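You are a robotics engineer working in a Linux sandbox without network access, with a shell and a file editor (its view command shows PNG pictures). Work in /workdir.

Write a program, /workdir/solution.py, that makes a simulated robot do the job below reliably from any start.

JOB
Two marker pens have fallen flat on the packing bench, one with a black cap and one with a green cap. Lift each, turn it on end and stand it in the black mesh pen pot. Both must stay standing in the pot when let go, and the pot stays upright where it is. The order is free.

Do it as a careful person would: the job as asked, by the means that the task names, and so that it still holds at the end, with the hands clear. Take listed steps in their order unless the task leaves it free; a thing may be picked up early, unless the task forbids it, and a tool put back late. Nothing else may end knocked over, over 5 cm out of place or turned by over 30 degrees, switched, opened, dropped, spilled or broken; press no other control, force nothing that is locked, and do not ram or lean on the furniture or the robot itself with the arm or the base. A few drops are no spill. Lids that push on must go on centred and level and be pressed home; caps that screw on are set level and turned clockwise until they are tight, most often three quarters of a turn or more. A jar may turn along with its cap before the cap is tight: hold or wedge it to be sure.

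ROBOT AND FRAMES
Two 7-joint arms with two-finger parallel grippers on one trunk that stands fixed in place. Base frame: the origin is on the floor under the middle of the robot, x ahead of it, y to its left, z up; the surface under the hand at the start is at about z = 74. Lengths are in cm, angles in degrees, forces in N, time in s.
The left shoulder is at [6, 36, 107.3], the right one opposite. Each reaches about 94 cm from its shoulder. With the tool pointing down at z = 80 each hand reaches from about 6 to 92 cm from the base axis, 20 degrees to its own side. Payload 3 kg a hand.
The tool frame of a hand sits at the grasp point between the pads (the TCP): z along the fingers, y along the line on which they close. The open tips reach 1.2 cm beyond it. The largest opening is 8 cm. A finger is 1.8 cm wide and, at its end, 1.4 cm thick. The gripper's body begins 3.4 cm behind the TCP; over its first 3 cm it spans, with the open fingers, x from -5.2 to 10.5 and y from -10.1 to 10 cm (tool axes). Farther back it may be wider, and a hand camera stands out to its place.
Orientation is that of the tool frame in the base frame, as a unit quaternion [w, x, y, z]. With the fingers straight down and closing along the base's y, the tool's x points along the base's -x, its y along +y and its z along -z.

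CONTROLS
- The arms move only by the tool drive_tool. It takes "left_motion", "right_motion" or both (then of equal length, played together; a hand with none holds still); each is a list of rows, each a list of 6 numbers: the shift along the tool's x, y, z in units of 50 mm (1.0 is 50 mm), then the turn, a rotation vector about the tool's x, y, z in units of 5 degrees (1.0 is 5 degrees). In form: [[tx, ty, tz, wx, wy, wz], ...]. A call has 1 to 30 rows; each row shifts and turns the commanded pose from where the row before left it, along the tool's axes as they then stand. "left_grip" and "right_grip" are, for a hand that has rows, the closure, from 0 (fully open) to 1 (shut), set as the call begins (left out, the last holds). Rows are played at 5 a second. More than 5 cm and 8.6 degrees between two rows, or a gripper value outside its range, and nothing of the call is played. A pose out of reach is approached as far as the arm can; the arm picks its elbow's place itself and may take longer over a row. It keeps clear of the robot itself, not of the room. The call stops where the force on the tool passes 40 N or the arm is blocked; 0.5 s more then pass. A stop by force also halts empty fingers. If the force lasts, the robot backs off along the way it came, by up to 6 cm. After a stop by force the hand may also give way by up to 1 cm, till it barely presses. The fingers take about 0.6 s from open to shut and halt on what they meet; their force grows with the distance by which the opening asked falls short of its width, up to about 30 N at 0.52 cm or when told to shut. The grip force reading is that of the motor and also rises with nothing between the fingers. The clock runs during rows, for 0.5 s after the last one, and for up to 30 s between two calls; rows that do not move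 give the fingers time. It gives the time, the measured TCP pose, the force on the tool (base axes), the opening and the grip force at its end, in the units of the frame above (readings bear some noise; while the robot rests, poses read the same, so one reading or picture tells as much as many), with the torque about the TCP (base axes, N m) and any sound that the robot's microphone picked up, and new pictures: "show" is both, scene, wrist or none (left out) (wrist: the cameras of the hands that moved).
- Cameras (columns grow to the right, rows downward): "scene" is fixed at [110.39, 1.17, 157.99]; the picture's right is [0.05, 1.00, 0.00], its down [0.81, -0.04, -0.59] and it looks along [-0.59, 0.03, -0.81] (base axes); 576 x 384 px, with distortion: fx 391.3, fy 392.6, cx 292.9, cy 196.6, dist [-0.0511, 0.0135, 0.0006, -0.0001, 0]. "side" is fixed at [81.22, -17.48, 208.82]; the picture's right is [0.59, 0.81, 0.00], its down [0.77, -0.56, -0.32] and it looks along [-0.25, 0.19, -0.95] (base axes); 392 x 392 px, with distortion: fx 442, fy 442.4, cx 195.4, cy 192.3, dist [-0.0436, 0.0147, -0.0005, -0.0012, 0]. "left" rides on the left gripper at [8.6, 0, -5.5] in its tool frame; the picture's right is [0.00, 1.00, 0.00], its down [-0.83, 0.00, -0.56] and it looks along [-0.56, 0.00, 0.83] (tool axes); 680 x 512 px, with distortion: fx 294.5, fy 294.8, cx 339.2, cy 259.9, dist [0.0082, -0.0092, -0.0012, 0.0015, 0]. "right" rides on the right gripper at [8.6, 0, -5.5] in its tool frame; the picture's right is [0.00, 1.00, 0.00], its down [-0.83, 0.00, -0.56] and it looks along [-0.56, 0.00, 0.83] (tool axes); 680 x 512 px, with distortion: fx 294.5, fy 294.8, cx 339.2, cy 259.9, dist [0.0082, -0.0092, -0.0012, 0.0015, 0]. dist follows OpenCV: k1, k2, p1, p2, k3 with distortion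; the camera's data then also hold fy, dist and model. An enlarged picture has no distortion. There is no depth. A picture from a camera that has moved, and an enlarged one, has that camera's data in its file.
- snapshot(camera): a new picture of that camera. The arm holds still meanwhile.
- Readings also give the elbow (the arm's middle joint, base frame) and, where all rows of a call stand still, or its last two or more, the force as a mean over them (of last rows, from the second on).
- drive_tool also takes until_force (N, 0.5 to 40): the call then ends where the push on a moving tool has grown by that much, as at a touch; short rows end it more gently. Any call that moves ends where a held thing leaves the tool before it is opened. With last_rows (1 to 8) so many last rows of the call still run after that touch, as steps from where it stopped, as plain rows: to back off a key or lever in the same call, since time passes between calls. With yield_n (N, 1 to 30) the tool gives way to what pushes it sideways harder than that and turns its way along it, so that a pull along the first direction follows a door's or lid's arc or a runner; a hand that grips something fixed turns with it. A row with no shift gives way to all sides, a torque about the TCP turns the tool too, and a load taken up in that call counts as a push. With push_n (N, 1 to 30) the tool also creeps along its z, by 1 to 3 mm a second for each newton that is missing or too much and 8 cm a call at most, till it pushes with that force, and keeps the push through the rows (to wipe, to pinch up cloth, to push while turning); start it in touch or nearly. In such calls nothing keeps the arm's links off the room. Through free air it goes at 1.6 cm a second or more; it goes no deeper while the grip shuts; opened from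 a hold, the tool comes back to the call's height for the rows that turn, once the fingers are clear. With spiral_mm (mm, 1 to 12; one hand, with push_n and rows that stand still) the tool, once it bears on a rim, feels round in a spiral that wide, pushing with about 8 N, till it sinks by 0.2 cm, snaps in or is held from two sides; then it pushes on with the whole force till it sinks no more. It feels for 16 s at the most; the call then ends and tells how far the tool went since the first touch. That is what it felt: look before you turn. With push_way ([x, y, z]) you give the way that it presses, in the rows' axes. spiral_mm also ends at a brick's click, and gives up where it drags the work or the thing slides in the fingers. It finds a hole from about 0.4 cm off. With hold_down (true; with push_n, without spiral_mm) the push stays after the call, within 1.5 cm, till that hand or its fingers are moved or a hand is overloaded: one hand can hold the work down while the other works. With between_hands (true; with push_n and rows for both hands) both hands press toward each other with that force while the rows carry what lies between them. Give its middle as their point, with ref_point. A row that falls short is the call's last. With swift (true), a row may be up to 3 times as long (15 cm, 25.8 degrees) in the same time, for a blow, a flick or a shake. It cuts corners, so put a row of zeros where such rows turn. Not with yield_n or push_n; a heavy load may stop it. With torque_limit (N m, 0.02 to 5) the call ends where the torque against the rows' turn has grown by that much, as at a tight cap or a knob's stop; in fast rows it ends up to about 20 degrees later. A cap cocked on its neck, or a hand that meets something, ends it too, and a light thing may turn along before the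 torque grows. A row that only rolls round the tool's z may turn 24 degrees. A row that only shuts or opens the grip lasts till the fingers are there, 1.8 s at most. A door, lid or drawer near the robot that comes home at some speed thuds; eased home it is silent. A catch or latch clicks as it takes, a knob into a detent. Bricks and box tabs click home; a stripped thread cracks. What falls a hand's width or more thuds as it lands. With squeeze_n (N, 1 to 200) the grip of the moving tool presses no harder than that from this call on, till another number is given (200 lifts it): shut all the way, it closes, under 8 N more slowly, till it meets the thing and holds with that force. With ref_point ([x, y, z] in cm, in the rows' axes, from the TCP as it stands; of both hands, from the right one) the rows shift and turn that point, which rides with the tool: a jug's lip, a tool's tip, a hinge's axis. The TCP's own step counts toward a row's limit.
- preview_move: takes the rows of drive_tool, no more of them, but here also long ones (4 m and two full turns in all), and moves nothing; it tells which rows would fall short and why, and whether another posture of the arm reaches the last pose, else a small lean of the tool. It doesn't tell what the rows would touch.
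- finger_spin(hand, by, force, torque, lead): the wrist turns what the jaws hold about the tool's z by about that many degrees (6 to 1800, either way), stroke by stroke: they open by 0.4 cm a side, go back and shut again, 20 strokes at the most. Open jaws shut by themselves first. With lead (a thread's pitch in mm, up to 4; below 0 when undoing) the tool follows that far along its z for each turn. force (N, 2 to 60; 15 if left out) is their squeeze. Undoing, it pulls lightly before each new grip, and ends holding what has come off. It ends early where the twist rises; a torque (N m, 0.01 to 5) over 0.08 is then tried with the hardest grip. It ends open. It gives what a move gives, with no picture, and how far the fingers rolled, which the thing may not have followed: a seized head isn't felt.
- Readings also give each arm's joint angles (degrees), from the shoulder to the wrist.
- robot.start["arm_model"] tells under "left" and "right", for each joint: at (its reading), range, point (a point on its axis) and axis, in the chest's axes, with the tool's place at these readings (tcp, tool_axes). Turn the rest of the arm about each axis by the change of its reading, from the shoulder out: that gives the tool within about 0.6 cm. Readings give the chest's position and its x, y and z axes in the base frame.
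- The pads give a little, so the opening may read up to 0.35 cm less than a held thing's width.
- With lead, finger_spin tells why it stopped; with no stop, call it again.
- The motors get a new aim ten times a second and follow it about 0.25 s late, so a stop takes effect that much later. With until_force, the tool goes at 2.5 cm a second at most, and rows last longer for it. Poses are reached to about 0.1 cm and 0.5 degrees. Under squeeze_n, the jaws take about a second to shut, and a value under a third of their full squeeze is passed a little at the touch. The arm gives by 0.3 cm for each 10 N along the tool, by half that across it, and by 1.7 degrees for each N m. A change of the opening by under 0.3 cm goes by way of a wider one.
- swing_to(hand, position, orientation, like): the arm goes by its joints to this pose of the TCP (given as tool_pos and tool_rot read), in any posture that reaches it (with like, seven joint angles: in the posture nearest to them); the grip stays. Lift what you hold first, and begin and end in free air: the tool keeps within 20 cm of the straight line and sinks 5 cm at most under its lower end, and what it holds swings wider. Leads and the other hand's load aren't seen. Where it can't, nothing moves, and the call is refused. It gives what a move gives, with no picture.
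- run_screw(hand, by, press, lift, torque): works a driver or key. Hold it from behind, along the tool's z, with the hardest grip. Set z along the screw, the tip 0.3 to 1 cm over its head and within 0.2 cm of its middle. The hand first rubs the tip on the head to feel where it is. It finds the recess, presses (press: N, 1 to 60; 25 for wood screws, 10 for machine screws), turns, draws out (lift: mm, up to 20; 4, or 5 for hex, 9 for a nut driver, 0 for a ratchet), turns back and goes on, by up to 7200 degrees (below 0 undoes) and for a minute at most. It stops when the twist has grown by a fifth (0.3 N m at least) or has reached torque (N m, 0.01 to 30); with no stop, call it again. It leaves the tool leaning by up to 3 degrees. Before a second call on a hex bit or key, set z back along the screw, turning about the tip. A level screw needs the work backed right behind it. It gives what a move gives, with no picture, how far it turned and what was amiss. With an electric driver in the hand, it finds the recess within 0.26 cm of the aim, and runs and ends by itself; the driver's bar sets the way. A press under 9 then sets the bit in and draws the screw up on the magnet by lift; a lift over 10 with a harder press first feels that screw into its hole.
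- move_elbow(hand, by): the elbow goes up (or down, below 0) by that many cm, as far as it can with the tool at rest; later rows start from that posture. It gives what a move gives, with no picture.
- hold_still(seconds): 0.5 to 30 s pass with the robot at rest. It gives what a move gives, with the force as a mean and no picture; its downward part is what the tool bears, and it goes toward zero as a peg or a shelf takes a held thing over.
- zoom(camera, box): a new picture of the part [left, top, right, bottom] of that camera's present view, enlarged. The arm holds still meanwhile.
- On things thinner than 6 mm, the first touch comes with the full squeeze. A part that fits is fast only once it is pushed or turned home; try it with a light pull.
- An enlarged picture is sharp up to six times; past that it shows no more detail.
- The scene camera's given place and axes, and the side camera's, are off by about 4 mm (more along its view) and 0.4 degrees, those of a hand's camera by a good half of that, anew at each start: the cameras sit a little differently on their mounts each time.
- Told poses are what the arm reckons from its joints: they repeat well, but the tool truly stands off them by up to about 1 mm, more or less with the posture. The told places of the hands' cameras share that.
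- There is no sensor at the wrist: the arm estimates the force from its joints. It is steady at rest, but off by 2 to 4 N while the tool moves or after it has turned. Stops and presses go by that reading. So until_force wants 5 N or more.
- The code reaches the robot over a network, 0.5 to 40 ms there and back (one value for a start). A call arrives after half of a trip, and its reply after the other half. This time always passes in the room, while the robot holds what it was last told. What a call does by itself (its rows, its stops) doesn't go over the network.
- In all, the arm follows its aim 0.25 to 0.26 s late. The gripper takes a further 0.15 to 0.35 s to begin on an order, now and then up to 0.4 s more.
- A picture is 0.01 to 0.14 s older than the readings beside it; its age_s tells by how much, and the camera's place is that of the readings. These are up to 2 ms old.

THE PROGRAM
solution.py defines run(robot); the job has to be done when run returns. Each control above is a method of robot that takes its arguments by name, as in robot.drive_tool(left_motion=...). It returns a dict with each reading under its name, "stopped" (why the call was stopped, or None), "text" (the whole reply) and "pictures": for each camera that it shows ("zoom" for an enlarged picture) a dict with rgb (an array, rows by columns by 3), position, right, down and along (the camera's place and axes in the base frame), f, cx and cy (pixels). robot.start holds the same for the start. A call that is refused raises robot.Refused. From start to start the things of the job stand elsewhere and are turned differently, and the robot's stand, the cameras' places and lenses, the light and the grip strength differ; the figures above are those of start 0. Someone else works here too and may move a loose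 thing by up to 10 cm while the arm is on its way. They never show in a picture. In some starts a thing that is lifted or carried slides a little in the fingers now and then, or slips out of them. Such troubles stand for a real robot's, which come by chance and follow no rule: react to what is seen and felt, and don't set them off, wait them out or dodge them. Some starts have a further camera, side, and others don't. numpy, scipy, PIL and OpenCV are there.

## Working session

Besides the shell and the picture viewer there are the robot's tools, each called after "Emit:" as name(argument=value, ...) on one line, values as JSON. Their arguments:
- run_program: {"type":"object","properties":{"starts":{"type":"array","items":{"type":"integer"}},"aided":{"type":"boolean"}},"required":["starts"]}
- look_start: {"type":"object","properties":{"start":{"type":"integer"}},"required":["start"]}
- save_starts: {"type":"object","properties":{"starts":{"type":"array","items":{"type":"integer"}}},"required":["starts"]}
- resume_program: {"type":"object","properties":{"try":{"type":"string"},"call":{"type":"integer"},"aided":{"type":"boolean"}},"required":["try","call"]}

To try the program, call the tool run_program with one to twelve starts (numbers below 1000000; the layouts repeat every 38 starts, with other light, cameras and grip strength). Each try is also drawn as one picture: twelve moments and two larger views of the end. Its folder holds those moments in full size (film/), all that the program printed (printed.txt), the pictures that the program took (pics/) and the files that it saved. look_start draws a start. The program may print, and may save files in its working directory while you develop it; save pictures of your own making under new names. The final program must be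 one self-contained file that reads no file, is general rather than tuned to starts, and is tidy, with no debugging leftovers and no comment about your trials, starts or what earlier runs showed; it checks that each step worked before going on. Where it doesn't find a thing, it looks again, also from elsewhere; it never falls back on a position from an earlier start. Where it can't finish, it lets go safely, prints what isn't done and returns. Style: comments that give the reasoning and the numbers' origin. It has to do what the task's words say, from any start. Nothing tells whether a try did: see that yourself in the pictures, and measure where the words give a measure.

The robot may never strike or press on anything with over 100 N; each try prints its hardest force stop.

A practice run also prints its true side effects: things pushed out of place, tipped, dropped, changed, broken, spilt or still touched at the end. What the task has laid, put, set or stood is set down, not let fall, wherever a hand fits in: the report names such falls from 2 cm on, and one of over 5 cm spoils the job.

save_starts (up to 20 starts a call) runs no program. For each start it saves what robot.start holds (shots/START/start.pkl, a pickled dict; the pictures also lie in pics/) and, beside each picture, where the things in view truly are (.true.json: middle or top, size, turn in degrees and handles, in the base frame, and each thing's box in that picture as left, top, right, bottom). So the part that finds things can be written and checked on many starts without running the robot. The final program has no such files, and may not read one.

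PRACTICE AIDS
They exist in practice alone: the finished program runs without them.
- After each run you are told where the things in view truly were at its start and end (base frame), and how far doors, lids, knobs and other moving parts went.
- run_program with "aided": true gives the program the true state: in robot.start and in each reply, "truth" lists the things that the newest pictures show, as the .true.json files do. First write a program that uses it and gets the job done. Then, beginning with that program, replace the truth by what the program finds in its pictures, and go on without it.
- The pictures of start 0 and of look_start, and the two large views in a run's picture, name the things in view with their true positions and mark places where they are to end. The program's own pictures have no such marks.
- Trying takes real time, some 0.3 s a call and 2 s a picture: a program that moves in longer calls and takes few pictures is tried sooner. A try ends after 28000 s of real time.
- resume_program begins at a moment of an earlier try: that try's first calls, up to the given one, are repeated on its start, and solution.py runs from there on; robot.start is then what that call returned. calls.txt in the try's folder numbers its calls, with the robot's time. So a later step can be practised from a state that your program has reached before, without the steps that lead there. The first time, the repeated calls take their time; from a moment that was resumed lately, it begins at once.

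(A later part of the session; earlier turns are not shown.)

```bash
cd /workdir && cat dev/src/e_arm.py dev/src/f_plan.py
```

```text
# ------------------------------------------------------------------ the arms

SWING_Z = BENCH + 24        # a swing may sink by 5 cm and must still clear the pens in the pot


class Setback(Exception):
    """A step did not work; the job goes on from a fresh look."""


class Impasse(Exception):
    """There is no step to take for now."""


class Arm:
    """One arm: what it can reach, and moves that tell whether they arrived."""

    ROW_CM, ROW_DEG = 4.8, 8.4      # just inside a row's limits of 5 cm and 8.6 degrees
    MAX_GAP = 8.0
    STILL = [[0.0] * 6]

    def __init__(self, robot, name):
        self.robot, self.name = robot, name
        self.side = 1 if name == "left" else -1
        self.readings = robot.start
        model = robot.start["arm_model"][name]
        chest, chest_axes = np.array(robot.start["chest position"]), np.array(robot.start["chest axes"])
        self.rest, self.limits = np.array(model["at"]), np.array(model["range"])
        self.joint_points = chest + np.array(model["point"]) @ chest_axes
        self.joint_axes = unit(np.array(model["axis"]) @ chest_axes)
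        self.shoulder = self.joint_points[0]
        self.rest_tcp, self.rest_axes = self.pose[:3], axes_of(self.pose)
        self.camera_offset = camera_offset(robot.start["pictures"][name], self.pose, self.gap)

    def reading(self, what):
        return np.array(self.readings[f"{self.name}_{what}"], float)

    @property
    def gap(self):
        return float(self.reading("finger_gap"))

    @property
    def holds(self):
        """Whether the fingers press on something as thick as a pen, with or without its clip."""
        return 1.0 < self.gap < 2.6 and self.reading("gripper_force") > 5

    @property
    def pose(self):
        q = self.reading("joint angles")
        wound = self.side * (q[6] + q[4] - q[2] - q[0])     # the four rolling joints add up to about the yaw
        axes = Rotation.from_quat(np.roll(self.reading("tool_rot"), -1)).as_matrix()
        return pose_of(self.reading("tool_pos"), axes, wound)

    def outward(self, point):
        return bearing(point[..., :2] - self.shoulder[:2])

    def span(self, point):
        return norm(point[..., :2] - self.shoulder[:2])

    def wound(self, poses):
        """The poses with the yaws that keep the last joint nearest to the middle of its range."""
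        middle = self.outward(poses) + self.side * self.limits[6].mean()
        return np.c_[poses[:, :3], middle + wrap(poses[:, 3] - middle), poses[:, 4:]]

    def view(self, reply):
        return hand_view(reply["pictures"][self.name], self.pose, self.gap, self.camera_offset)

    def look(self):
        return self.view(self.robot.snapshot(camera=self.name))

    def forward(self, q):
        """TCP, tool axes, and each joint's point and axis, for rows of joint angles."""
        turn, shift = np.tile(np.eye(3), (len(q), 1, 1)), np.zeros((len(q), 3))
        points, axes = [], []
        for point, axis, angle in zip(self.joint_points, self.joint_axes, np.radians(q - self.rest).T):
            points.append(turn @ point + shift)
            axes.append(turn @ axis)
            turn = turn @ Rotation.from_rotvec(angle[:, None] * axis).as_matrix()
            shift = points[-1] - turn @ point
        return turn @ self.rest_tcp + shift, turn @ self.rest_axes, np.stack(points, 1), np.stack(axes, 1)

    def solve(self, poses):
        """Elbow-up joint angles for each pose, and the degrees to spare at the
        tightest joint (below 0: out of reach). Damped least squares."""
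        poses = np.atleast_2d(poses)
        goal = axes_of(poses)
        low, high = self.limits.T.copy()
        low[3] = 30.0                       # the elbow is stretched straight at 27
        low[2], high[2] = -75.0, 75.0       # rolled farther, the elbow sinks towards the bench
        outward = self.outward(poses)
        q = np.tile([0.0, 25.0, 0.0, 105.0, 0.0, 50.0, 0.0], (len(poses), 1))
        q[:, 0], q[:, 6] = -self.side * outward, self.side * (poses[:, 3] - outward)
        lever = 30.0                        # cm that weigh as much as a radian
        for step in range(30):
            q = np.clip(q, low, high)
            tcp, axes, points, joint_axes = self.forward(q)
            error = np.c_[(poses[:, :3] - tcp) / lever, Rotation.from_matrix(goal @ axes.mT).as_rotvec()]
            jacobian = np.concatenate([np.cross(joint_axes, tcp[:, None] - points) / lever, joint_axes], 2).mT
            # The spare freedom eases joints away from their stops; the last steps only converge.
            ease = np.maximum(low + 25 - q, 0) - np.maximum(q - high + 25, 0)
            ease = np.radians(ease)[..., None] * (0.3 if step < 22 else 0.0)
            gram = jacobian @ jacobian.mT + 0.003 * np.eye(6)
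            change = np.degrees(ease + jacobian.mT @ np.linalg.solve(gram, error[..., None] - jacobian @ ease))[..., 0]
            q += change / np.maximum(np.abs(change).max(1, keepdims=True) / 20, 1)
        spare = np.minimum(q - low, high - q).min(1)
        return q, np.where(norm(error) < 0.004, spare, -1.0)

    def strain(self, poses):
        """A cost for each pose that grows as a joint nears its stop; infinite out of reach."""
        spare = self.solve(poses)[1]
        return np.where(spare < 2, np.inf, np.maximum(15 - spare, 0) / 10)

    @staticmethod
    def between(start, goal, cm=ROW_CM, degrees=ROW_DEG):
        """Even steps from one pose (left out) to another."""
        fine = Rotation.from_matrix(axes_of(np.linspace(start, goal, 21)))
        turn = 20 * np.degrees((fine[1:] * fine[:-1].inv()).magnitude().max())
        steps = int(max(norm(goal[:3] - start[:3]) / cm, turn / degrees)) + 1
        return list(np.linspace(start, goal, steps + 1)[1:])

    def rows(self, waypoints, cm=ROW_CM, degrees=ROW_DEG):
        """drive_tool's rows (units of 5 cm and 5 degrees, in the tool's axes) through the waypoints."""
        path = [self.pose]
        for waypoint in waypoints:
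            path += self.between(path[-1], waypoint, cm, degrees)
        path = np.array(path)
        axes = axes_of(path)
        shifts = np.einsum("nij,ni->nj", axes[:-1], np.diff(path[:, :3], axis=0))
        turns = Rotation.from_matrix(axes[:-1].mT @ axes[1:]).as_rotvec(degrees=True)
        return (np.c_[shifts, turns] / 5).tolist()

    def can_follow(self, waypoints):
        """The robot's own word on reach and on meeting itself, from the present posture."""
        try:
            reply = self.robot.preview_move(**{f"{self.name}_motion": self.rows(waypoints, 40.0, 50.0)})
        except self.robot.Refused:
            return False
        return "fall short" not in reply["text"]

    def drive(self, rows, gap=None, **options):
        """Play rows; returns why they were stopped, or None."""
        if gap is not None:
            options[f"{self.name}_grip"] = float(np.clip(1 - gap / self.MAX_GAP, 0, 1))
        for first in range(0, len(rows), 30):
            self.readings = self.robot.drive_tool(**{f"{self.name}_motion": rows[first:first + 30]}, **options)
            if self.readings["stopped"]:
                break
        return self.readings["stopped"]

    def is_at(self, pose, within):
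        return norm(self.pose[:3] - pose[:3]) < within and norm(self.pose[3:] - pose[3:]) < 5 * within

    def move(self, *waypoints, cm=ROW_CM, within=0.6, **options):
        """Go through the waypoints; a last still row lets the arm settle for a picture."""
        stopped = self.drive(self.rows(waypoints, cm) + self.STILL, **options)
        if not self.is_at(waypoints[-1], within):
            raise Setback(stopped.split(";")[0] if stopped else f"the {self.name} hand fell short")

    def set_gap(self, gap):
        self.drive(self.STILL, gap)

    def rise(self, z):
        """Straight up, as far as the arm goes."""
        if self.pose[2] < z - 1:
            self.drive(self.rows([at_height(self.pose, z)]))

    def swing(self, pose):
        """Take the empty hand to a high pose, in a fresh elbow-up posture."""
        self.rise(SWING_Z)
        orientation = np.roll(Rotation.from_matrix(axes_of(pose)).as_quat(), 1)
        try:
            self.readings = self.robot.swing_to(hand=self.name, position=pose[:3].tolist(),
                                                orientation=orientation.tolist(), like=self.solve(pose)[0][0].tolist())
        except self.robot.Refused:
            self.drive(self.rows([pose]))

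    def park(self):
        """Up and back beside the shoulder, out of the other arm's way."""
        pose = np.r_[self.shoulder[:2] + [34, 12 * self.side], BENCH + 30, 0, 0, 0]
        if not self.is_at(pose, 2.0):
            self.swing(pose)


# ------------------------------------------------------------------ planning

AMPLE_ROOM = 1.5        # several times the error of what the hand's camera measures
LET_GO_GAP = 3.0        # frees a pen with its clip, yet keeps the fingers narrower than the pot


class Site:
    """The obstacles round a free place on the bench. The hand comes from above,
    so all that is under a point of one counts as solid."""

    def __init__(self, place, edges, surfaces):
        # Stereo sees nothing of a plain top, so each edge is taken to have one behind it.
        edges = edges[norm(edges[:, :2] - place) < 30]
        behind = at_height(unit(edges[:, :2] - place), 0.0)
        tops = np.concatenate([*surfaces, *(edges + depth * behind for depth in (0, 1.5, 3, 4.5, 6))])
        columns = (tops[:, None] - np.arange(0, 16, 0.4)[:, None] * UP).reshape(-1, 3)
        self.tree = cKDTree(columns[columns[:, 2] > BENCH])

    def room(self, points, poses):
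        """How far points in tool axes keep from all obstacles, at each of the poses."""
        limit = AMPLE_ROOM + CAP_R
        return np.minimum(self.tree.query(placed(points, poses), distance_upper_bound=limit)[0].min(-1), limit)


def crowding(room):
    """A cost that grows as the room shrinks; infinite where things would touch."""
    return np.where(room < 0.25, np.inf, 3 * np.maximum(AMPLE_ROOM - room, 0) ** 2)


def grip_poses(middle, way, along, tilt):
    """Poses for gripping pens some way along from their middles, the hand
    tilted on in that same direction. The fingertips stop 0.2 cm short of the
    pen's underside."""
    yaw, rise = bearing(way), np.degrees(np.arcsin(way[:, 2]))
    tips = TIP_Z * np.cos(np.radians(tilt)) + TIP_HALF_WIDTH * np.abs(np.sin(np.radians(tilt)))
    position = middle + (along * way.T + (tips + 0.2 - CAP_R) * heading(yaw, rise + 90).T).T
    return np.c_[position, yaw, rise - tilt, 0 * yaw]


# Gripped this far from its middle, a pen reaches the pot's floor with the
# fingertips just over the rim. More tilt would bring the block on the palm's
# back down to the bench; less would hang the camera lower beside the pot.
END_GRIP, END_TILT = 4.3, 42.0


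def pose_in_pot(arm, held, pot, site, pot_is_empty):
    """The best pose for setting the held pen on the pot's floor, or None."""
    foot = max(held.ends(), key=norm)
    down = foot - held.middle
    upright = np.degrees(np.arctan2(down[0], down[2]))      # the pitch that stands the pen on end
    spots = grid(np.linspace(-2, 2, 7), np.linspace(-2, 2, 7), [0.3, 1.2])      # ahead, aside, over the floor
    spots = spots[norm(spots[:, :2]) < 2.5]
    # The first pen leans on the far rim, which leaves the near half to the second.
    best_ahead, best_lean = (0.7, 7) if pot_is_empty else (-2, -2)
    shaft, tips = held.at(np.linspace(-PEN_HALF, PEN_HALF, 14)), np.concatenate(fingers(LET_GO_GAP))
    poses, costs = [], []
    for turn, lean in product((0, 25, -25, 50, -50), (-2, 2, 7)):
        yaw = arm.outward(pot) + turn
        angles = np.array([0, 0, 0, yaw, upright - lean, 0])
        feet = np.r_[pot, POT_FLOOR] + spots @ [heading(yaw), heading(yaw + 90), UP]
        trials = angles + np.c_[feet - axes_of(angles) @ foot, 0 * feet]
        # The fingers come down on the rim from above, where heights are known far better than places.
        room = np.minimum(site.room(shaft, trials) - CAP_R, 3 * site.room(tips[tips[:, 2] > 0], trials) - 0.3)
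        cost = crowding(np.minimum(room, 0.8)) + 0.2 * norm(spots - [best_ahead, 0, 0]) + spots[:, 2]
        poses.append(trials[cost.argmin()])
        costs.append(cost.min() + abs(turn) / 100 + abs(lean - best_lean) / 30)
    poses = np.array(poses)
    costs += crowding(site.room(HAND, poses)) + arm.strain(poses) + arm.strain(at_height(poses, SWING_Z + 2))
    return poses[costs.argmin()] if np.isfinite(costs.min()) else None


def resting_places(arms, pot, site):
    """Ways to lay a pen in front of the robot, where both arms reach, each with
    the cost of taking it on to the pot with one of the given arms."""
    x, y, yaw = grid(RELAY[0] + np.arange(-4, 5, 4), RELAY[1] + np.arange(-12, 13, 6), np.arange(0, 360, 30)).T
    middle, way = np.c_[x, y, 0 * x + BENCH + CAP_R], heading(yaw)
    cost = np.full(len(x), np.inf)
    for end in (1, -1):
        poses = grip_poses(middle, end * way, END_GRIP, END_TILT)
        # A pen may roll as it is let go, so it wants a wide berth.
        berth = Pen(middle[0], way[0]).in_tool(poses[0]).skin(2.5)[::5]
        crowd = crowding(site.room(np.r_[HAND, berth], poses))
        for arm in arms:
            wound = arm.wound(poses)
            cost = np.minimum(cost, crowd + 2 * arm.strain(wound) + np.abs(wound[:, 3] - arm.outward(pot)) / 200)
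    return middle, way, cost


RELAY = np.array([59.0, 0.0])       # some 65 cm from either shoulder: both hands reach it at any tilt

# How to move a pen: with which arm, the pose and opening for the grip, the pen
# in tool axes once gripped, and the pose in which to let go, in the pot or not.
Plan = namedtuple("Plan", "arm grip gap held goal into_pot")


def plan_move(arms, pen, pot, sites, pot_is_empty, failed_grips):
    """The best way to take a pen to the pot, or else to a better place; None if there is none."""
    site, pot_site, relay_site = sites
    # With a skew the jaws come down aslant over the pen and turn it as they
    # shut: a way to a pen that lies alongside something or far off.
    options = grid([1, -1], [END_GRIP, 5.2, 2.4, 0, -2.4, -4.3], [END_TILT, 33, 16, 0, -16], [0, 22, -22, 45, -45])
    options = options[(options[:, 1] > 2) | (options[:, 2] < END_TILT)]     # else the palm's block is on the pen
    end, along, tilt, skew = options.T
    square = grip_poses(pen.middle, end[:, None] * pen.axis, along, tilt)
    poses = square + skew[:, None] * [0, 0, 0, 1, 0, 0]
    gap = 1.0 + 2 * (CAP_R + TIP_HALF_WIDTH * np.abs(np.sin(np.radians(skew)))) / np.cos(np.radians(skew))
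    finger_room = np.array([site.room(np.concatenate(fingers(g)), pose) for g, pose in zip(gap, poses)])
    turned_room = np.array([site.room(pen.in_tool(a).at(np.linspace(-PEN_HALF, PEN_HALF, 14)), b) - CAP_R
                            for a, b in zip(square, poses)])
    room = np.min([finger_room, site.room(HAND, poses), np.where(skew == 0, AMPLE_ROOM, turned_room)], 0)
    room[placed(HAND, poses)[..., 2].min(1) < pen.ends()[0][2] - 0.3] = 0       # on what the pen lies on
    awkward = crowding(room) + np.abs(skew) / 12

    choices = []
    for arm in arms:
        wound = arm.wound(poses)
        cost = awkward + np.maximum(arm.strain(wound), arm.strain(at_height(wound, SWING_Z)))
        for failed_arm, failed in failed_grips:
            cost += 2.5 * (failed_arm is arm) * (norm((wound - failed) / [3, 3, 3, 30, 30, 30]) < 1)
        direct = np.abs(wound[:, 3] - arm.outward(pot)) / 200 + (along - END_GRIP) / 2 + (END_TILT - tilt) / 20
        direct[(along < END_GRIP) | (tilt < 30)] = np.inf
        relay = 3 + np.abs(along) / 10 + np.abs(tilt) / 100
        for into_pot, total in ((True, cost + direct), (False, cost + relay)):
            choices += [(total[i], i, arm, wound[i], into_pot) for i in np.flatnonzero(np.isfinite(total))]

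    @cache
    def pot_goal(arm, along, tilt):
        sample = Pen(np.zeros(3), heading(0.0))
        held = sample.in_tool(grip_poses(sample.middle, sample.axis[None], along, tilt)[0])
        return pose_in_pot(arm, held, pot, pot_site, pot_is_empty)

    @cache
    def rests():
        return resting_places([arm for arm in arms if pot_goal(arm, END_GRIP, END_TILT) is not None], pot, relay_site)

    def rest_goal(arm, along, tilt, grip):
        middle, way, cost = rests()
        goals = arm.wound(grip_poses(middle, way, along, tilt))
        cost = cost + crowding(relay_site.room(HAND, goals)) + arm.strain(goals)
        cost += np.abs(goals[:, 3] - grip[3]) / 200 + norm(goals[:, :3] - grip[:3]) / 120
        return goals[cost.argmin()] if np.isfinite(cost.min()) else None

    for _, i, arm, grip, into_pot in sorted(choices, key=lambda choice: choice[0])[:40]:
        goal = pot_goal(arm, along[i], tilt[i]) if into_pot else rest_goal(arm, along[i], tilt[i], grip)
        if goal is not None:
            # The jaws take half of the room that is left beside them.
            return Plan(arm, grip, gap[i] + min(finger_room[i], AMPLE_ROOM), pen.in_tool(square[i]), goal, into_pot)
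    return None


def carry_path(start, goal, held, pot):
    """Poses that carry a pen from one pose to above another: low, so that a
    dropped pen stays near, but over the bench's things, and by the pot high
    enough for the pen to hang clear of one that stands there."""
    steps = np.array([start, *Arm.between(start, goal, cm=4.0)])
    bulk = np.concatenate([HAND, *fingers(2 * CAP_R), held.skin()])
    hang = steps[:, 2] - placed(bulk, steps)[..., 2].min(1)
    length = max(norm(end) for end in held.ends())
    outside = np.maximum(norm(steps[:, :2] - pot) - POT_R - length, 0)
    over_pot = POT_FLOOR + 2 * PEN_HALF + 1.5 + length - 0.8 * outside
    steps[:, 2] = np.max([steps[:, 2], BENCH + 10 + hang, over_pot], 0)
    return list(steps)
```

```bash
cd /workdir && cat dev/src/g_job.py
```

```text
# ------------------------------------------------------------------- the job

TOUCH_N = 8.0           # twice the error of the force reading
FEEL_CM = 0.35          # rows this short stop within 0.4 cm of a touch
LYING = heading(np.arange(0, 360, 7.5))
SURE_PEN, SURE_POT = 0.69, 0.27


def directions(step, least_rise):
    """Directions about a step apart that point up or down by at least some angle."""
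    count = int(41253 / step ** 2)      # square degrees in a sphere, spread by the golden angle
    rise = np.degrees(np.arcsin(np.linspace(-1, 1, count)))
    return heading(137.508 * np.arange(count), rise)[np.abs(rise) >= least_rise]


def stands_in(pen, pot):
    """Whether a pen's foot is on the pot's floor and its top over the rim."""
    foot, top = pen.ends()
    return norm(foot[:2] - pot) < POT_INNER_R and foot[2] < POT_FLOOR + 2 and top[2] > POT_RIM


def can_be(pen, pot):
    """Whether a pen keeps out of the bench and of the pot's wall, within the error of a fit."""
    shaft = pen.at(np.linspace(-PEN_HALF, PEN_HALF, 40))
    in_wall = pot is not None and np.any((np.abs(norm(shaft[:, :2] - pot) - POT_R) < 0.3) & (shaft[:, 2] < POT_RIM - 0.5))
    return shaft[:, 2].min() > BENCH - 0.4 and not in_wall


class Job:
    def __init__(self, robot):
        self.robot = robot
        self.arms = [Arm(robot, "left"), Arm(robot, "right")]
        self.fixed_cameras = [name for name in robot.start["pictures"] if name not in ("left", "right")]
        self.pot = None                     # the pot's centre, as last surveyed
        self.pens = {}                      # the pens by colour, as last surveyed
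        self.edges = np.empty((0, 3))       # raised edges of everything else
        self.surveyed = []                  # the middles of all surveys
        self.failed_grips = []
        views = [View(robot.start["pictures"][name]) for name in self.fixed_cameras]
        views += [arm.view(robot.start) for arm in self.arms]
        self.leads = {thing: self.spot(views, thing)[:1] for thing in ("pot", *COLOURS)}

    # Looking

    @staticmethod
    def spot(views, thing):
        """Places anywhere in reach that are worth a close look for the pot or a pen."""
        places = grid(np.arange(32, 106, 0.6), np.arange(-80, 80, 0.6))
        if thing == "pot":
            return search_pot(views, places, 2)
        pens = search_pen(views, thing, at_height(places, BENCH + CAP_R), LYING, 3)
        fits = sorted((fit_pen(views, thing, pen, [0.6, 0.6, 0, 4, 0]) for pen in pens), key=lambda fit: -fit[1])
        return [pen.middle[:2] for pen, score in fits[:2] if score > 0.6]

    def overviews(self):
        """Sets of pictures from the fixed cameras and from a hand held high, each time elsewhere."""
        for y in (15, -15, 50, -50):
            arm = self.take_arm(np.array([50, y]))
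            arm.swing(np.array([50, y, BENCH + 34, 0, 0, 0]))
            yield [arm.look()] + [View(self.robot.snapshot(camera=name)["pictures"][name])
                                  for name in self.fixed_cameras]

    def take_arm(self, place):
        """The arm nearer to a place, with the other one parked."""
        arm, other = sorted(self.arms, key=lambda arm: arm.span(place))
        other.park()
        return arm

    def views_round(self, place):
        """Four pictures of a place from a hand's camera, the middle one last."""
        arm = self.take_arm(place)
        yaw, span = arm.outward(place), arm.span(place)
        back = span - np.clip(span - 4, 38, 70)     # a little short of the place, within easy reach
        views = []
        for ahead, aside in ((-6, 0), (2, -8), (2, 8), (0, 0)):
            position = np.r_[place, BENCH + 27] + (ahead - back) * heading(yaw) + aside * heading(yaw + 90)
            # The place is to show 24 degrees off the tool's axis, well clear of the fingers.
            pose = np.r_[position, yaw, np.degrees(np.arctan2(back + 8.6, 33)) - 24, 0]
            if not views:
                arm.swing(pose)
                arm.set_gap(Arm.MAX_GAP)
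            else:
                arm.drive(arm.rows([pose]) + 2 * Arm.STILL)
            views.append(arm.look())
        return views

    def see_pen(self, views, place, colour, anyhow):
        """The pen of a colour near a place, or None: flat on the bench or
        standing in the pot, or failing that, if asked, lying anyhow on anything."""
        ticks, across_pot = np.arange(-16, 16, 0.6), np.arange(-4.5, 4.6, 0.5)
        searches = [(grid(ticks, ticks, [CAP_R]) + np.r_[place, BENCH], LYING)]
        if self.pot is not None and norm(self.pot - place) < 16:
            heights = np.add.outer([PEN_HALF - CAP_START, PEN_HALF + CAP_START], [-0.5, 0]).ravel()
            searches.append((grid(across_pot, across_pot, heights) + np.r_[self.pot, POT_FLOOR], directions(5, 52)))
        best, best_score = None, SURE_PEN
        for stage in (searches, [(grid(ticks, ticks, np.arange(1, 11.2, 0.7)) + np.r_[place, BENCH], directions(9, 0))]):
            for places, axes in stage:
                for rough in search_pen(views, colour, places, axes, 2):
                    pen, score = fit_pen(views, colour, rough, [0.4, 0.4, 0.4, 3, 3])
                    if score > best_score and can_be(pen, self.pot):
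                        best, best_score = pen, score
            if best or not anyhow:
                break
        if best and best.ends()[1][2] < BENCH + CAP_R + 0.8:
            # The bench's height is known better than the pictures tell it.
            middle = views[-1].on_level(best.middle[None], BENCH + CAP_R)[0]
            best = Pen(middle, heading(bearing(best.axis)))
        return best

    def survey(self, place, wanted=None):
        """Look closely round a place, and bring what is known of it up to date."""
        views = self.views_round(place)
        ticks = np.arange(-14, 14, 0.5)
        if wanted == "pot":
            self.pot = None
        for rough in search_pot(views, grid(ticks, ticks) + place, 1):
            centre, score = fit_pot(views, rough, 0.5)
            if score > SURE_POT:
                self.pot = centre
                self.leads["pot"] = [centre]
        for colour in COLOURS:
            pen = self.see_pen(views, place, colour, anyhow=colour == wanted)
            if pen:
                self.pens[colour] = pen
                self.leads[colour] = [pen.middle[:2]]
            elif colour == wanted or colour in self.pens and norm(self.pens[colour].middle[:2] - place) < 8:
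                self.pens.pop(colour, None)
        known = [pen.skin(0.7) for pen in self.pens.values()] + ([] if self.pot is None else [pot_skin(self.pot, 1.2)])
        edges = edge_points(views, place, [solid for solid in known if norm(solid[0, :2] - place) < 40])
        # Soft shadows come out up to 2 cm high.
        self.edges = np.r_[self.edges[norm(self.edges[:, :2] - place) > 14], edges[edges[:, 2] > BENCH + 2.1]]
        self.surveyed.append(place)

    def find(self, thing):
        """Survey the pot or a pen: where it was last seen, else wherever other pictures suggest."""
        looked_at = []
        for place in chain(self.leads[thing], (place for views in self.overviews() for place in self.spot(views, thing))):
            if sum(norm(place - earlier) < 4 for earlier in looked_at) > 1:
                continue
            looked_at.append(place)
            for _ in range(3):
                self.survey(place, thing)
                if self.pot is None if thing == "pot" else thing not in self.pens:
                    break
                if norm(self.leads[thing][0] - place) < 8:
                    return
                place = self.leads[thing][0]        # too far off for its surroundings to be mapped
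        self.leads[thing] = []
        raise Impasse("it is nowhere to be seen")

    def standing(self):
        return [colour for colour, pen in self.pens.items() if self.pot is not None and stands_in(pen, self.pot)]

    def site(self, place, colour, ground=BENCH):
        """What is in the way of moving a pen round a place; nothing is that is lower than the ground there."""
        others = [pen.skin() for other, pen in self.pens.items() if other != colour]
        wall = [at_height(pot_skin(self.pot, margin), POT_RIM) for margin in (0, POT_R - POT_INNER_R)]
        return Site(place, self.edges[self.edges[:, 2] > ground + 1], wall + others)

    # Handling

    def pick_up(self, plan, colour):
        """Come down on the pen in stages, looking at each whether it is still there, and grip it."""
        arm, surveyed = plan.arm, self.pens[colour]
        along = (plan.grip[:3] - surveyed.middle) @ surveyed.axis

        def corrected_grip():
            view = arm.look()
            pen, score = fit_pen([view], colour, surveyed, [0.4, 0.4, 0, 3, 0], (6.0, 2.0))
            in_sight = view.tones(pen.skin())[2].mean()
            if score < 0.62 * in_sight or norm(pen.at([-5, 5]) - surveyed.at([-5, 5])).max() > 1.2:
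                raise Setback("the pen is no longer where it was")
            turn = wrap(bearing(pen.axis) - bearing(surveyed.axis)) * (abs(pen.axis[2]) < 0.5)
            return plan.grip + np.r_[pen.at(along) - surveyed.at(along), turn, 0, 0]

        arm.move(shifted(plan.grip, 7 * UP), gap=plan.gap)      # still over the bench's other things
        for height in (2.5, 0.0):                               # just over the pen, then round it
            grip = corrected_grip()
            arm.move(at_height(grip, arm.pose[2]), shifted(grip, height * UP), cm=FEEL_CM, within=0.45,
                     until_force=TOUCH_N)
        corrected_grip()
        arm.set_gap(0.0)
        if not arm.holds:
            raise Setback("the fingers missed the pen")

    def carry(self, arm, goal, held):
        arm.move(*carry_path(arm.pose, goal, held, self.pot), within=1.5)
        if not arm.holds:
            raise Setback("the pen slipped out")

    def lay_down(self, arm, goal, held):
        self.carry(arm, goal, held)
        arm.drive(arm.rows([goal], cm=1.0), until_force=TOUCH_N)
        arm.set_gap(LET_GO_GAP)

    def look_pose(self, plan):
        """Short of the pot and to one side, where the hand's camera sees it whole beside the pen."""
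        yaw = plan.goal[3]
        side = np.copysign(1, (plan.grip - plan.goal)[:3] @ heading(yaw + 90))
        return np.r_[plan.goal[:3] - 7 * heading(yaw) + 7 * side * heading(yaw + 90), yaw, 33, 0]

    def stand_up(self, plan, colour, site):
        """Turn the held pen on end and set it on the pot's floor."""
        arm = plan.arm
        self.carry(arm, self.look_pose(plan), plan.held)
        view = arm.look()
        held, score = fit_held_pen(view, arm.pose, colour, plan.held)
        if score < 0.6:
            raise Setback("the pen is not to be seen in the fingers")
        pot, score = fit_pot([view], self.pot, 0.5, (5.0, 1.5))
        if score < SURE_POT or norm(pot - self.pot) > 1.2:
            self.pot_is_fresh = False
            raise Setback("the pot is no longer where it was")
        goal = pose_in_pot(arm, held, self.pot, site, not self.standing())
        if goal is None:
            raise Setback("the pen has slid too far in the fingers")
        goal = shifted(goal, np.r_[pot - self.pot, 0])
        # The pen can slide by 3.5 cm at most before it drops, so it is felt down from there.
        arm.move(at_height(goal, goal[2] + 2 * PEN_HALF + 1), *np.linspace(shifted(goal, 12.5 * UP), shifted(goal, 3.5 * UP), 6))
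        arm.drive(arm.rows([goal], cm=1.0), until_force=TOUCH_N)
        arm.set_gap(LET_GO_GAP)
        arm.drive(arm.rows([shifted(arm.pose, 4 * UP - 3 * heading(goal[3]))], cm=1.5))

    def recover(self, plan):
        """After a setback: put the pen back if it is still held."""
        arm = plan.arm
        arm.drive(4 * Arm.STILL)        # time for the fingers to shut if they are empty
        if arm.holds:
            with suppress(Setback):
                self.lay_down(arm, plan.grip, plan.held)
        if arm.holds:
            arm.drive(arm.rows([at_height(arm.pose, plan.grip[2])], cm=1.0), until_force=TOUCH_N)
            arm.set_gap(LET_GO_GAP)

    def move_pen(self, colour):
        """One go at getting a pen into the pot, or nearer to that."""
        pen = self.pens[colour]
        sites = [self.site(pen.middle[:2], colour, pen.ends()[0][2] - CAP_R), self.site(self.pot, colour),
                 self.site(RELAY, colour)]
        plan = plan_move(self.arms, pen, self.pot, sites, not self.standing(), self.failed_grips)
        if plan is None:
            raise Impasse("no hand can get at it or take it to the pot")
        if not plan.into_pot and all(norm(place - RELAY) > 6 for place in self.surveyed):
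            return self.survey(RELAY)
        arm = plan.arm
        for other in self.arms:
            if other is not arm:
                other.park()
        arm.swing(at_height(plan.grip, SWING_Z))
        self.failed_grips.append((arm, plan.grip))      # until it has worked
        if not arm.can_follow([plan.grip, at_height(plan.grip, SWING_Z - 10), at_height(plan.goal, SWING_Z), plan.goal]):
            raise Setback("the arm cannot follow the way")
        try:
            self.pick_up(plan, colour)
            self.failed_grips.pop()
            del self.pens[colour]
            if plan.into_pot:
                self.stand_up(plan, colour, sites[1])
            else:
                self.lay_down(arm, plan.goal, plan.held)
        except Setback:
            self.recover(plan)
            self.leads[colour] = [plan.held.in_base(arm.pose).middle[:2]]
            raise
        self.leads[colour] = [self.pot if plan.into_pot else plan.held.in_base(plan.goal).middle[:2]]

    def do(self):
        """Work until both pens are seen standing in the pot; returns what kept any from it."""
        impasses = {colour: [] for colour in COLOURS}
        self.pot_is_fresh = False
        for _ in range(40):
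            to_do = [colour for colour in COLOURS if colour not in self.standing() and len(impasses[colour]) < 3]
            if not to_do:
                break
            # A pen that is out of the question for now may be easier once the other is gone.
            colour = min(to_do, key=lambda colour: len(impasses[colour]))
            try:
                if not self.pot_is_fresh:
                    self.find("pot")
                    self.pot_is_fresh = True
                self.find(colour)
                if colour not in self.standing():
                    self.move_pen(colour)
            except Impasse as impasse:
                impasses[colour].append(str(impasse))
            except Setback as setback:
                print(f"Starting again on the {colour} pen: {setback}")
        return {colour: (impasses[colour] or ["too many goes failed"])[-1]
                for colour in COLOURS if colour not in self.standing()}


def run(robot):
    job = Job(robot)
    undone = job.do()
    for arm in job.arms:
        arm.park()
    for colour, reason in undone.items():
        print(f"Not done: the {colour} pen does not stand in the pot; {reason}.")
    if not undone:
        print("Both pens stand in the pot.")
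```

```bash
cd /workdir && cat dev/debug.py dev/lib.py dev/brief.py dev/show.py dev/mk.sh dev/ed.py
```

```text
# ======================================================== development logging
import pickle, time, sys, traceback
np.set_printoptions(precision=2, suppress=True, linewidth=250)
_L = []; _REC = []; _S = dict(t=0, truth=None, depth=0, looks=[])
def _log(*a): _L.append(f"{_S['t']:6.1f} " + "  " * _S['depth'] + " ".join(str(x) for x in a))
def _fmt(x):
    if isinstance(x, Pen): return f"Pen({x.middle} yaw{bearing(x.axis):.0f} rise{np.degrees(np.arcsin(np.clip(x.axis[2],-1,1))):.0f})"
    if isinstance(x, Plan): return f"Plan({x.arm.name} {x.grip} gap{x.gap:.1f} pot={x.into_pot} {x.goal})"
    if isinstance(x, Arm): return x.name
    if isinstance(x, (tuple, list)): return "(" + ", ".join(filter(None, (_fmt(y) for y in x[-3:]))) + ")"
    if isinstance(x, (float, np.floating)): return f"{x:.2f}"
    if isinstance(x, np.ndarray): return str(x) if x.size < 8 else ""
    return str(x) if isinstance(x, (str, int, bool, type(None))) else ""
def _truth():
    return " ".join(f"{t['name'][:3]}{t['centre']}y{t['yaw']:.0f}t{t['tilt']}" for t in _S['truth'] or [] if t['name'] in ('marker pen', 'pen pot'))
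def _trace(owner, name, args=True, enter=False, only_from=None, after=None):
    f = owner[name] if isinstance(owner, dict) else getattr(owner, name)
    def g(*a, **k):
        if only_from and sys._getframe(1).f_code.co_name not in only_from: return f(*a, **k)
        head = name + " " + (" ".join(filter(None, (_fmt(x) for x in a))) if args else "")
        if enter: _log(">", head)
        _S['depth'] += 1; t0 = time.process_time()
        try: r = f(*a, **k)
        except Exception as e:
            _S['depth'] -= 1; _log("!", name, repr(e)[:110]); raise
        _S['depth'] -= 1
        if not enter or after: _log(name if enter else head, "->", _fmt(r), f"[{time.process_time()-t0:.1f}s]", after(*a) if after else "")
        return r
    owner.__setitem__(name, g) if isinstance(owner, dict) else setattr(owner, name, g)
class _Robot:
    def __init__(s, r): s._r = r; s.start = r.start; s.Refused = r.Refused
    def __getattr__(s, n):
        def g(**k):
            try: r = getattr(s._r, n)(**k)
            except s.Refused as e: _log("REFUSED", n, str(e)[:200]); raise
            _S['t'] = r.get('time_s', _S['t'])
            if r.get('pictures'): _S['truth'] = r.get('truth')
            h = k.get('hand') or ('left' if 'left_motion' in k else 'right')
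            if n in ('drive_tool', 'swing_to'):
                _log("  .", n[:5], h[0], len(k.get(h + '_motion', [])), r[h + '_tool_pos'], 'q', [round(x) for x in r[h + '_joint angles']], 'gap', r[h + '_finger_gap'], r[h + '_gripper_force'], 'F', r[h + '_force'], r['stopped'] or '', r.get('heard') or '')
            if n == 'preview_move' and 'fall short' in r['text']: _log("  . preview", r['text'][:400])
            return r
        return g
_look = Arm.look
def _look2(self):
    v = _look(self); _S['looks'].append(dict(hand=self.name, pose=self.pose, gap=self.gap, off=self.camera_offset, truth=_S['truth'], by=sys._getframe(1).f_code.co_name))
    v.index = len(_S['looks']) - 1
    if _S['looks'][-1]['by'] != 'views_round': _log("  look", v.index, _truth())
    return v
Arm.look = _look2
def _after_survey(j, place, wanted=None):
    _REC.append(dict(last=len(_S['looks']), place=place, wanted=wanted, pot=j.pot, pens={c: tuple(p) for c, p in j.pens.items()}, edges=j.edges, truth=_S['truth']))
    return f"#{len(_REC)-1} pot {j.pot} " + " ".join(c + _fmt(p) for c, p in j.pens.items()) + f" standing {j.standing()} || " + _truth()
_G = globals()
_trace(Job, 'survey', enter=True, after=_after_survey)
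for _n in ('pick_up', 'stand_up', 'lay_down', 'recover'): _trace(Job, _n, args=False, enter=True)
_trace(Job, 'find', enter=True); _trace(Job, 'move_pen', enter=True)
_trace(_G, 'plan_move', args=False); _trace(_G, 'fit_held_pen', args=False)
_trace(_G, 'fit_pen', args=False, only_from=('see_pen', 'pick_up'), after=lambda v, c, *a: c)
_trace(_G, 'fit_pot', args=False); _trace(_G, 'pose_in_pot', args=False, only_from=('stand_up',))
_run = run
def run(robot):
    try: _run(_Robot(robot))
    except Exception: _log(traceback.format_exc()); raise
    finally:
        open('log.txt', 'w').write("\n".join(_L) + "\n"); pickle.dump(dict(looks=_S['looks'], surveys=_REC), open('rec.pkl', 'wb'))
import builtins
def print(*a):
    _log("PRINT", *a)
    if not str(a[0]).startswith("Starting"): builtins.print(*a)
import glob,os
_d=os.path.dirname(__file__)
exec(compile(''.join(open(f).read() for f in sorted(glob.glob(_d+'/src/*.py'))),'/workdir/dev/all.py','exec'))
open(_d+'/all.py','w').write(''.join(open(f).read() for f in sorted(glob.glob(_d+'/src/*.py'))))
import pickle,time,json,sys
np.set_printoptions(precision=2,suppress=True,linewidth=200)
def montage(ims,n,out='/workdir/dev/m1.png'):
    ims=list(ims)
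    while len(ims)%n: ims.append(ims[0]*0)
    cv2.imwrite(out,np.vstack([np.hstack(ims[k:k+n]) for k in range(0,len(ims),n)]))
def bgr(v): return np.ascontiguousarray((v.rgb[...,::-1]*255).astype('uint8'))
def load_pic(path):
    d=json.load(open(path[:-4]+'.json')); d['rgb']=cv2.imread(path)[...,::-1]; return d
def draw_pen(im,v,pen,col=(0,0,255)):
    f,a,d=pen_frame(v,pen.middle[None],pen.axis[None]); t=np.radians(np.linspace(-90,90,13))[:,None]
    P=[]
    for s,r in((-6.75,BARREL_R),(PLUG_END,BARREL_R),(CAP_START,BARREL_R),(6.1,CAP_R),(6.75,CAP_TIP_R)):
        p=pen.at(s)+r*(np.cos(t)*f+np.sin(t)*a); P.append(p)
        cv2.polylines(im,[(v.project(p)*16).astype('i')],False,col,1,cv2.LINE_AA,4)
    for k in(0,-1): cv2.polylines(im,[(v.project(np.array(P)[:,k])*16).astype('i')],False,col,1,cv2.LINE_AA,4)
def draw_pot(im,v,c,col=(0,255,255)):
    for r,z in((POT_R,POT_RIM),(POT_INNER_R,POT_RIM-RIM_BAND),(3.9,74.1)):
        cv2.polylines(im,[(v.project(np.r_[c[:2],z]+r*heading(np.arange(0,360,10)))*16).astype('i')],True,col,1,cv2.LINE_AA,4)
def true_pens(truth):
    return dict(zip(COLOURS,[Pen(np.array(t['centre']),heading(t['yaw'])) for t in truth if t['name']=='marker pen']))
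def true_pot(truth): return np.array([t for t in truth if t['name']=='pot of pens'][0]['top'][:2])
class Rec:
    def __init__(s,run):
        s.d=glob.glob(f'/workdir/runs/{run}')[0]; r=pickle.load(open(s.d+'/rec.pkl','rb')); s.looks=r['looks']; s.surveys=r['surveys']
        s.files=[f for f in sorted(glob.glob(s.d+'/pics/*t.png'),key=lambda f:int(os.path.basename(f).split('_')[0])) if not os.path.basename(f).startswith('000_')]
        if len(s.files)!=len(s.looks): print('pics',len(s.files),'looks',len(s.looks))
    def view(s,i):
        l=s.looks[i]; return hand_view(load_pic(s.files[i]),l['pose'],l['gap'],l['off'])
    def views(s,k): n=s.surveys[k]['last']; return [s.view(i) for i in range(n-4,n)]
def draw_edges(im,v,P):
    for u,z in zip(v.project(P),P[:,2]-74):
        col=(255,128,0) if z<1.2 else (255,255,0) if z<2.5 else (0,255,0) if z<4.6 else (0,255,255) if z<6.5 else (0,0,255) if z<8 else (255,0,255)
        cv2.circle(im,tuple(int(k) for k in u),2,col,-1)
def label(im,t,w=None):
    if w: im=cv2.resize(im,(w,w*im.shape[0]//im.shape[1]),interpolation=cv2.INTER_AREA)
    cv2.putText(im,str(t),(5,18),0,0.6,(0,0,255),2); return im
def layout_boxes(start,truth=()):
    """true boxes (cx,cy,hx,hy,yaw,top) of platform, display, carton"""
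    T=list(truth or [])
    if not T:
        for f in glob.glob(f'/workdir/shots/{start%38}/pics/*.true.json'): T+=json.load(open(f))['things']
    B={}
    for t in T:
        if t['name']=='tare button':
            x,y=t['centre'][:2]; B['plat']=(x+19.45,y+7.5,16,16,0,80); B['disp']=(x+.3,y+7.5,3.4,10.5,0,77.8)
        if t['name']=='small box lid': x,y=t['centre'][:2]; B['box']=(x+2.15,y-.1,7.45,10,-2,81)
    return B
def box_dist(P,b):
    d=(P[:,:2]-b[:2])@np.array([heading(b[4])[:2],heading(b[4]+90)[:2]]).T
    return norm(np.c_[np.maximum(abs(d)-b[2:4],0),np.maximum(P[:,2]-b[5],0)])
def box_outline(b):
    c=np.array([[1,1],[1,-1],[-1,-1],[-1,1],[1,1]])*b[2:4]
    p=np.concatenate([np.linspace(u,v,int(norm(u-v)*2)) for u,v in zip(c,c[1:])])@np.array([heading(b[4])[:2],heading(b[4]+90)[:2]])+b[:2]
    return np.c_[p,0*p[:,0]+b[5]]
import sys,glob,re
for d in sorted(glob.glob('/workdir/runs/'+sys.argv[1]),key=lambda d:(d.split('/')[-1][:3],int(d.split('start')[1]))):
    o=[]; stage=''
    for l in open(d+'/log.txt'):
        if 'plan_move' in l:
            m=re.search(r'Plan\((\w)\w+ \[(.*?)\] gap(\S+) pot=(\w)',l); o.append('NOPLAN' if not m else f"{m[1].upper()}{'' if m[4]=='T' else '-relay'}({float(m[2].split()[4]):.0f},{m[3]})".replace('(-42,4.3)',''))
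        elif '> pick_up' in l: stage='pick'
        elif '> stand_up' in l: stage='carry'
        elif '> lay_down' in l: stage='lay'
        elif 'pose_in_pot' in l: stage='INSERT'
        elif '> survey' in l: o.append('s')
        elif 'PRINT' in l:
            t=l.split('PRINT ')[1].strip(); t=t.split('pen: ')[-1]
            o.append(f'slip@{stage}' if 'left the tool' in t or 'slipped' in t else 'moved' if 'pen is no longer' in t else 'OK' if t.startswith('Both') else f'[{stage}: {t}]')
        elif '! find' in l or 'REFUSED' in l or 'Error' in l: o.append('['+l[7:90].strip()+']')
        elif '. drive' in l and 'force on' in l: o.append(f'touch@{stage}')
        elif '. drive' in l and 'blocked' in l: o.append(f'blocked@{stage}')
    print(d.split('/')[-1],' '.join(o)[:600])
# show.py RUN ncols width item...   item: 12 = look 12, s3 = survey 3's last view with findings, S3 = its four views
from lib import *
r=Rec(sys.argv[1]); n=int(sys.argv[2]); w=int(sys.argv[3]); ims=[]
for a in sys.argv[4:]:
    if a[0] in 'sS':
        k=int(a[1:]); V=r.views(k); S=r.surveys[k]
        if a[0]=='S': ims+=[label(bgr(v),a,w) for v in V[:-1]]
        v=V[-1]; im=bgr(v); draw_edges(im,v,S['edges'])
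        for p in S['pens'].values(): draw_pen(im,v,Pen(*p))
        if S['pot'] is not None: draw_pot(im,v,S['pot'])
        ims.append(label(im,a,w))
    else: ims.append(label(bgr(r.view(int(a))),a,w))
montage(ims,n)
cd /workdir; cat dev/src/*.py dev/debug.py "$@" > solution.py; python -c "import solution"
def sub(f,*pairs):
    s=open('/workdir/dev/src/'+f).read()
    for a,b in zip(pairs[::2],pairs[1::2]):
        assert s.count(a)==1,(a,s.count(a)); s=s.replace(a,b)
    open('/workdir/dev/src/'+f,'w').write(s)
def span(f,a,b,new):
    s=open('/workdir/dev/src/'+f).read(); i=s.index(a); j=s.index(b,i) if b else len(s)
    open('/workdir/dev/src/'+f,'w').write(s[:i]+new+s[j:])
```

```bash
cd /workdir && python dev/brief.py '008*'; for s in 1 9 14; do echo == $s; tail -n 12 runs/008*start$s/log.txt | cut -c1-220; done; ls runs | tail -15
```

```text
== 1
== 9
== 14
007_start167
007_start2
007_start7
008_start1
008_start12
008_start13
008_start14
008_start16
008_start18
008_start19
008_start3
008_start4
008_start6
008_start7
008_start9Traceback (most recent call last):
  File "/workdir/dev/brief.py", line 4, in <module>
    for l in open(d+'/log.txt'):
             ~~~~^^^^^^^^^^^^^^
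FileNotFoundError: [Errno 2] No such file or directory: '/workdir/runs/008_start1/log.txt'
tail: cannot open 'runs/008*start1/log.txt' for reading: No such file or directory
tail: cannot open 'runs/008*start9/log.txt' for reading: No such file or directory
tail: cannot open 'runs/008*start14/log.txt' for reading: No such file or directory
```

```bash
cd /workdir && for s in 1 9 14; do echo == $s; ls runs/008_start$s; cat runs/008_start$s/printed.txt | tail; tail -n 8 runs/008_start$s/calls.txt | cut -c1-220; done; free -m; ulimit -a | head -20
```

```text
== 1
calls.txt
film
film.png
pics
printed.txt
solution.py
139 184.0 s drive_tool
140 184.0 s snapshot
141 185.6 s drive_tool
142 185.6 s snapshot
143 187.3 s drive_tool
144 187.3 s snapshot
145 188.7 s drive_tool
146 188.7 s snapshot
== 9
calls.txt
film
film.png
pics
printed.txt
solution.py
101 142.9 s drive_tool
102 142.9 s snapshot
103 144.4 s drive_tool
104 144.4 s snapshot
105 146.2 s drive_tool
106 146.2 s snapshot
107 147.5 s drive_tool
108 147.6 s snapshot
== 14
calls.txt
film
film.png
pics
printed.txt
solution.py
72 108.5 s drive_tool
73 108.5 s snapshot
74 110.9 s drive_tool
75 110.9 s snapshot
76 112.7 s drive_tool
77 112.7 s snapshot
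78 114.0 s drive_tool
79 114.1 s snapshot
               total        used        free      shared  buff/cache   available
Mem:            3984         299        3622          13         283        3685
Swap:              0           0           0
real-time non-blocking time  (microseconds, -R) unlimited
core file size              (blocks, -c) 0
data seg size               (kbytes, -d) unlimited
scheduling priority                 (-e) 0
file size                   (blocks, -f) unlimited
pending signals                     (-i) 15873
max locked memory           (kbytes, -l) 8192
max memory size             (kbytes, -m) unlimited
open files                          (-n) 20000
pipe size                (512 bytes, -p) 8
POSIX message queues         (bytes, -q) 819200
real-time priority                  (-r) 0
stack size                  (kbytes, -s) 8192
cpu time                   (seconds, -t) unlimited
max user processes                  (-u) 15873
virtual memory              (kbytes, -v) unlimited
file locks                          (-x) unlimited
```

```bash
cd /workdir && sed -i "s|    for l in open(d+'/log.txt'):|    if not glob.glob(d+'/log.txt'): print(d.split('/')[-1],'NO LOG'); continue\n    for l in open(d+'/log.txt'):|" dev/brief.py && python dev/brief.py '008*'
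```

```text
008_start1 NO LOG
008_start3 s s R slip@carry s R slip@carry s R s s R s OK
008_start4 s s L-relay(0,4.3) s s L-relay(0,4.3) s L s s R s [! find Impasse('it is nowhere to be seen')] [! find Impasse('it is nowhere to be seen')] [! find Impasse('it is nowhere to be seen')] [INSERT: Not done: the green pen does not stand in the pot; it is nowhere to be seen.]
008_start6 s s L s s R s s [! find Impasse('it is nowhere to be seen')] [! find Impasse('it is nowhere to be seen')] [! find Impasse('it is nowhere to be seen')] [INSERT: Not done: the black pen does not stand in the pot; it is nowhere to be seen.]
008_start7 s s L slip@carry s L s s R-relay(-33,4.3) s s R-relay(-33,4.3) slip@lay s s R-relay(-33,4.3) slip@lay s s R-relay(-33,4.3) slip@lay s [! find Impasse('it is nowhere to be seen')] s R-relay(-16,4.3) s L(-33,3.1) slip@carry s L(-33,3.1) slip@carry s L(-33,3.1) slip@carry s L(-33,3.1) s L(-33,4.3) slip@carry s L(-33,4.3) slip@carry s s L-relay(16,4.3) moved s L-relay(0,4.3) s L touch@INSERT s [! find Impasse('it is nowhere to be seen')] s [! find Impasse('it is nowhere to be seen')] [! find Impasse('it is nowhere to be seen')] [! find Impasse('it is nowhere to be seen')] [! find Impasse('it is no
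008_start9 NO LOG
008_start12 s s L s s R(-42,3.1) touch@INSERT s [! find Impasse('it is nowhere to be seen')] s OK
008_start13 s s R s s R s OK
008_start14 NO LOG
008_start16 s s L moved s s L(-33,4.3) s s R slip@carry s s s s L slip@carry s s R [carry: the arm cannot follow the way] s L slip@carry s L slip@carry s L touch@INSERT s [! find Impasse('it is nowhere to be seen')] [! find Impasse('it is nowhere to be seen')] [! find Impasse('it is nowhere to be seen')] [INSERT: Not done: the green pen does not stand in the pot; it is nowhere to be seen.]
008_start18 s s L s s L [INSERT: the arm cannot follow the way] s R(-33,4.3) moved s L [pick: the arm cannot follow the way] s R(-33,4.3) s [! find Impasse('it is nowhere to be seen')] s OK
008_start19 s s R slip@carry s s R s s R slip@carry s R s OK
```

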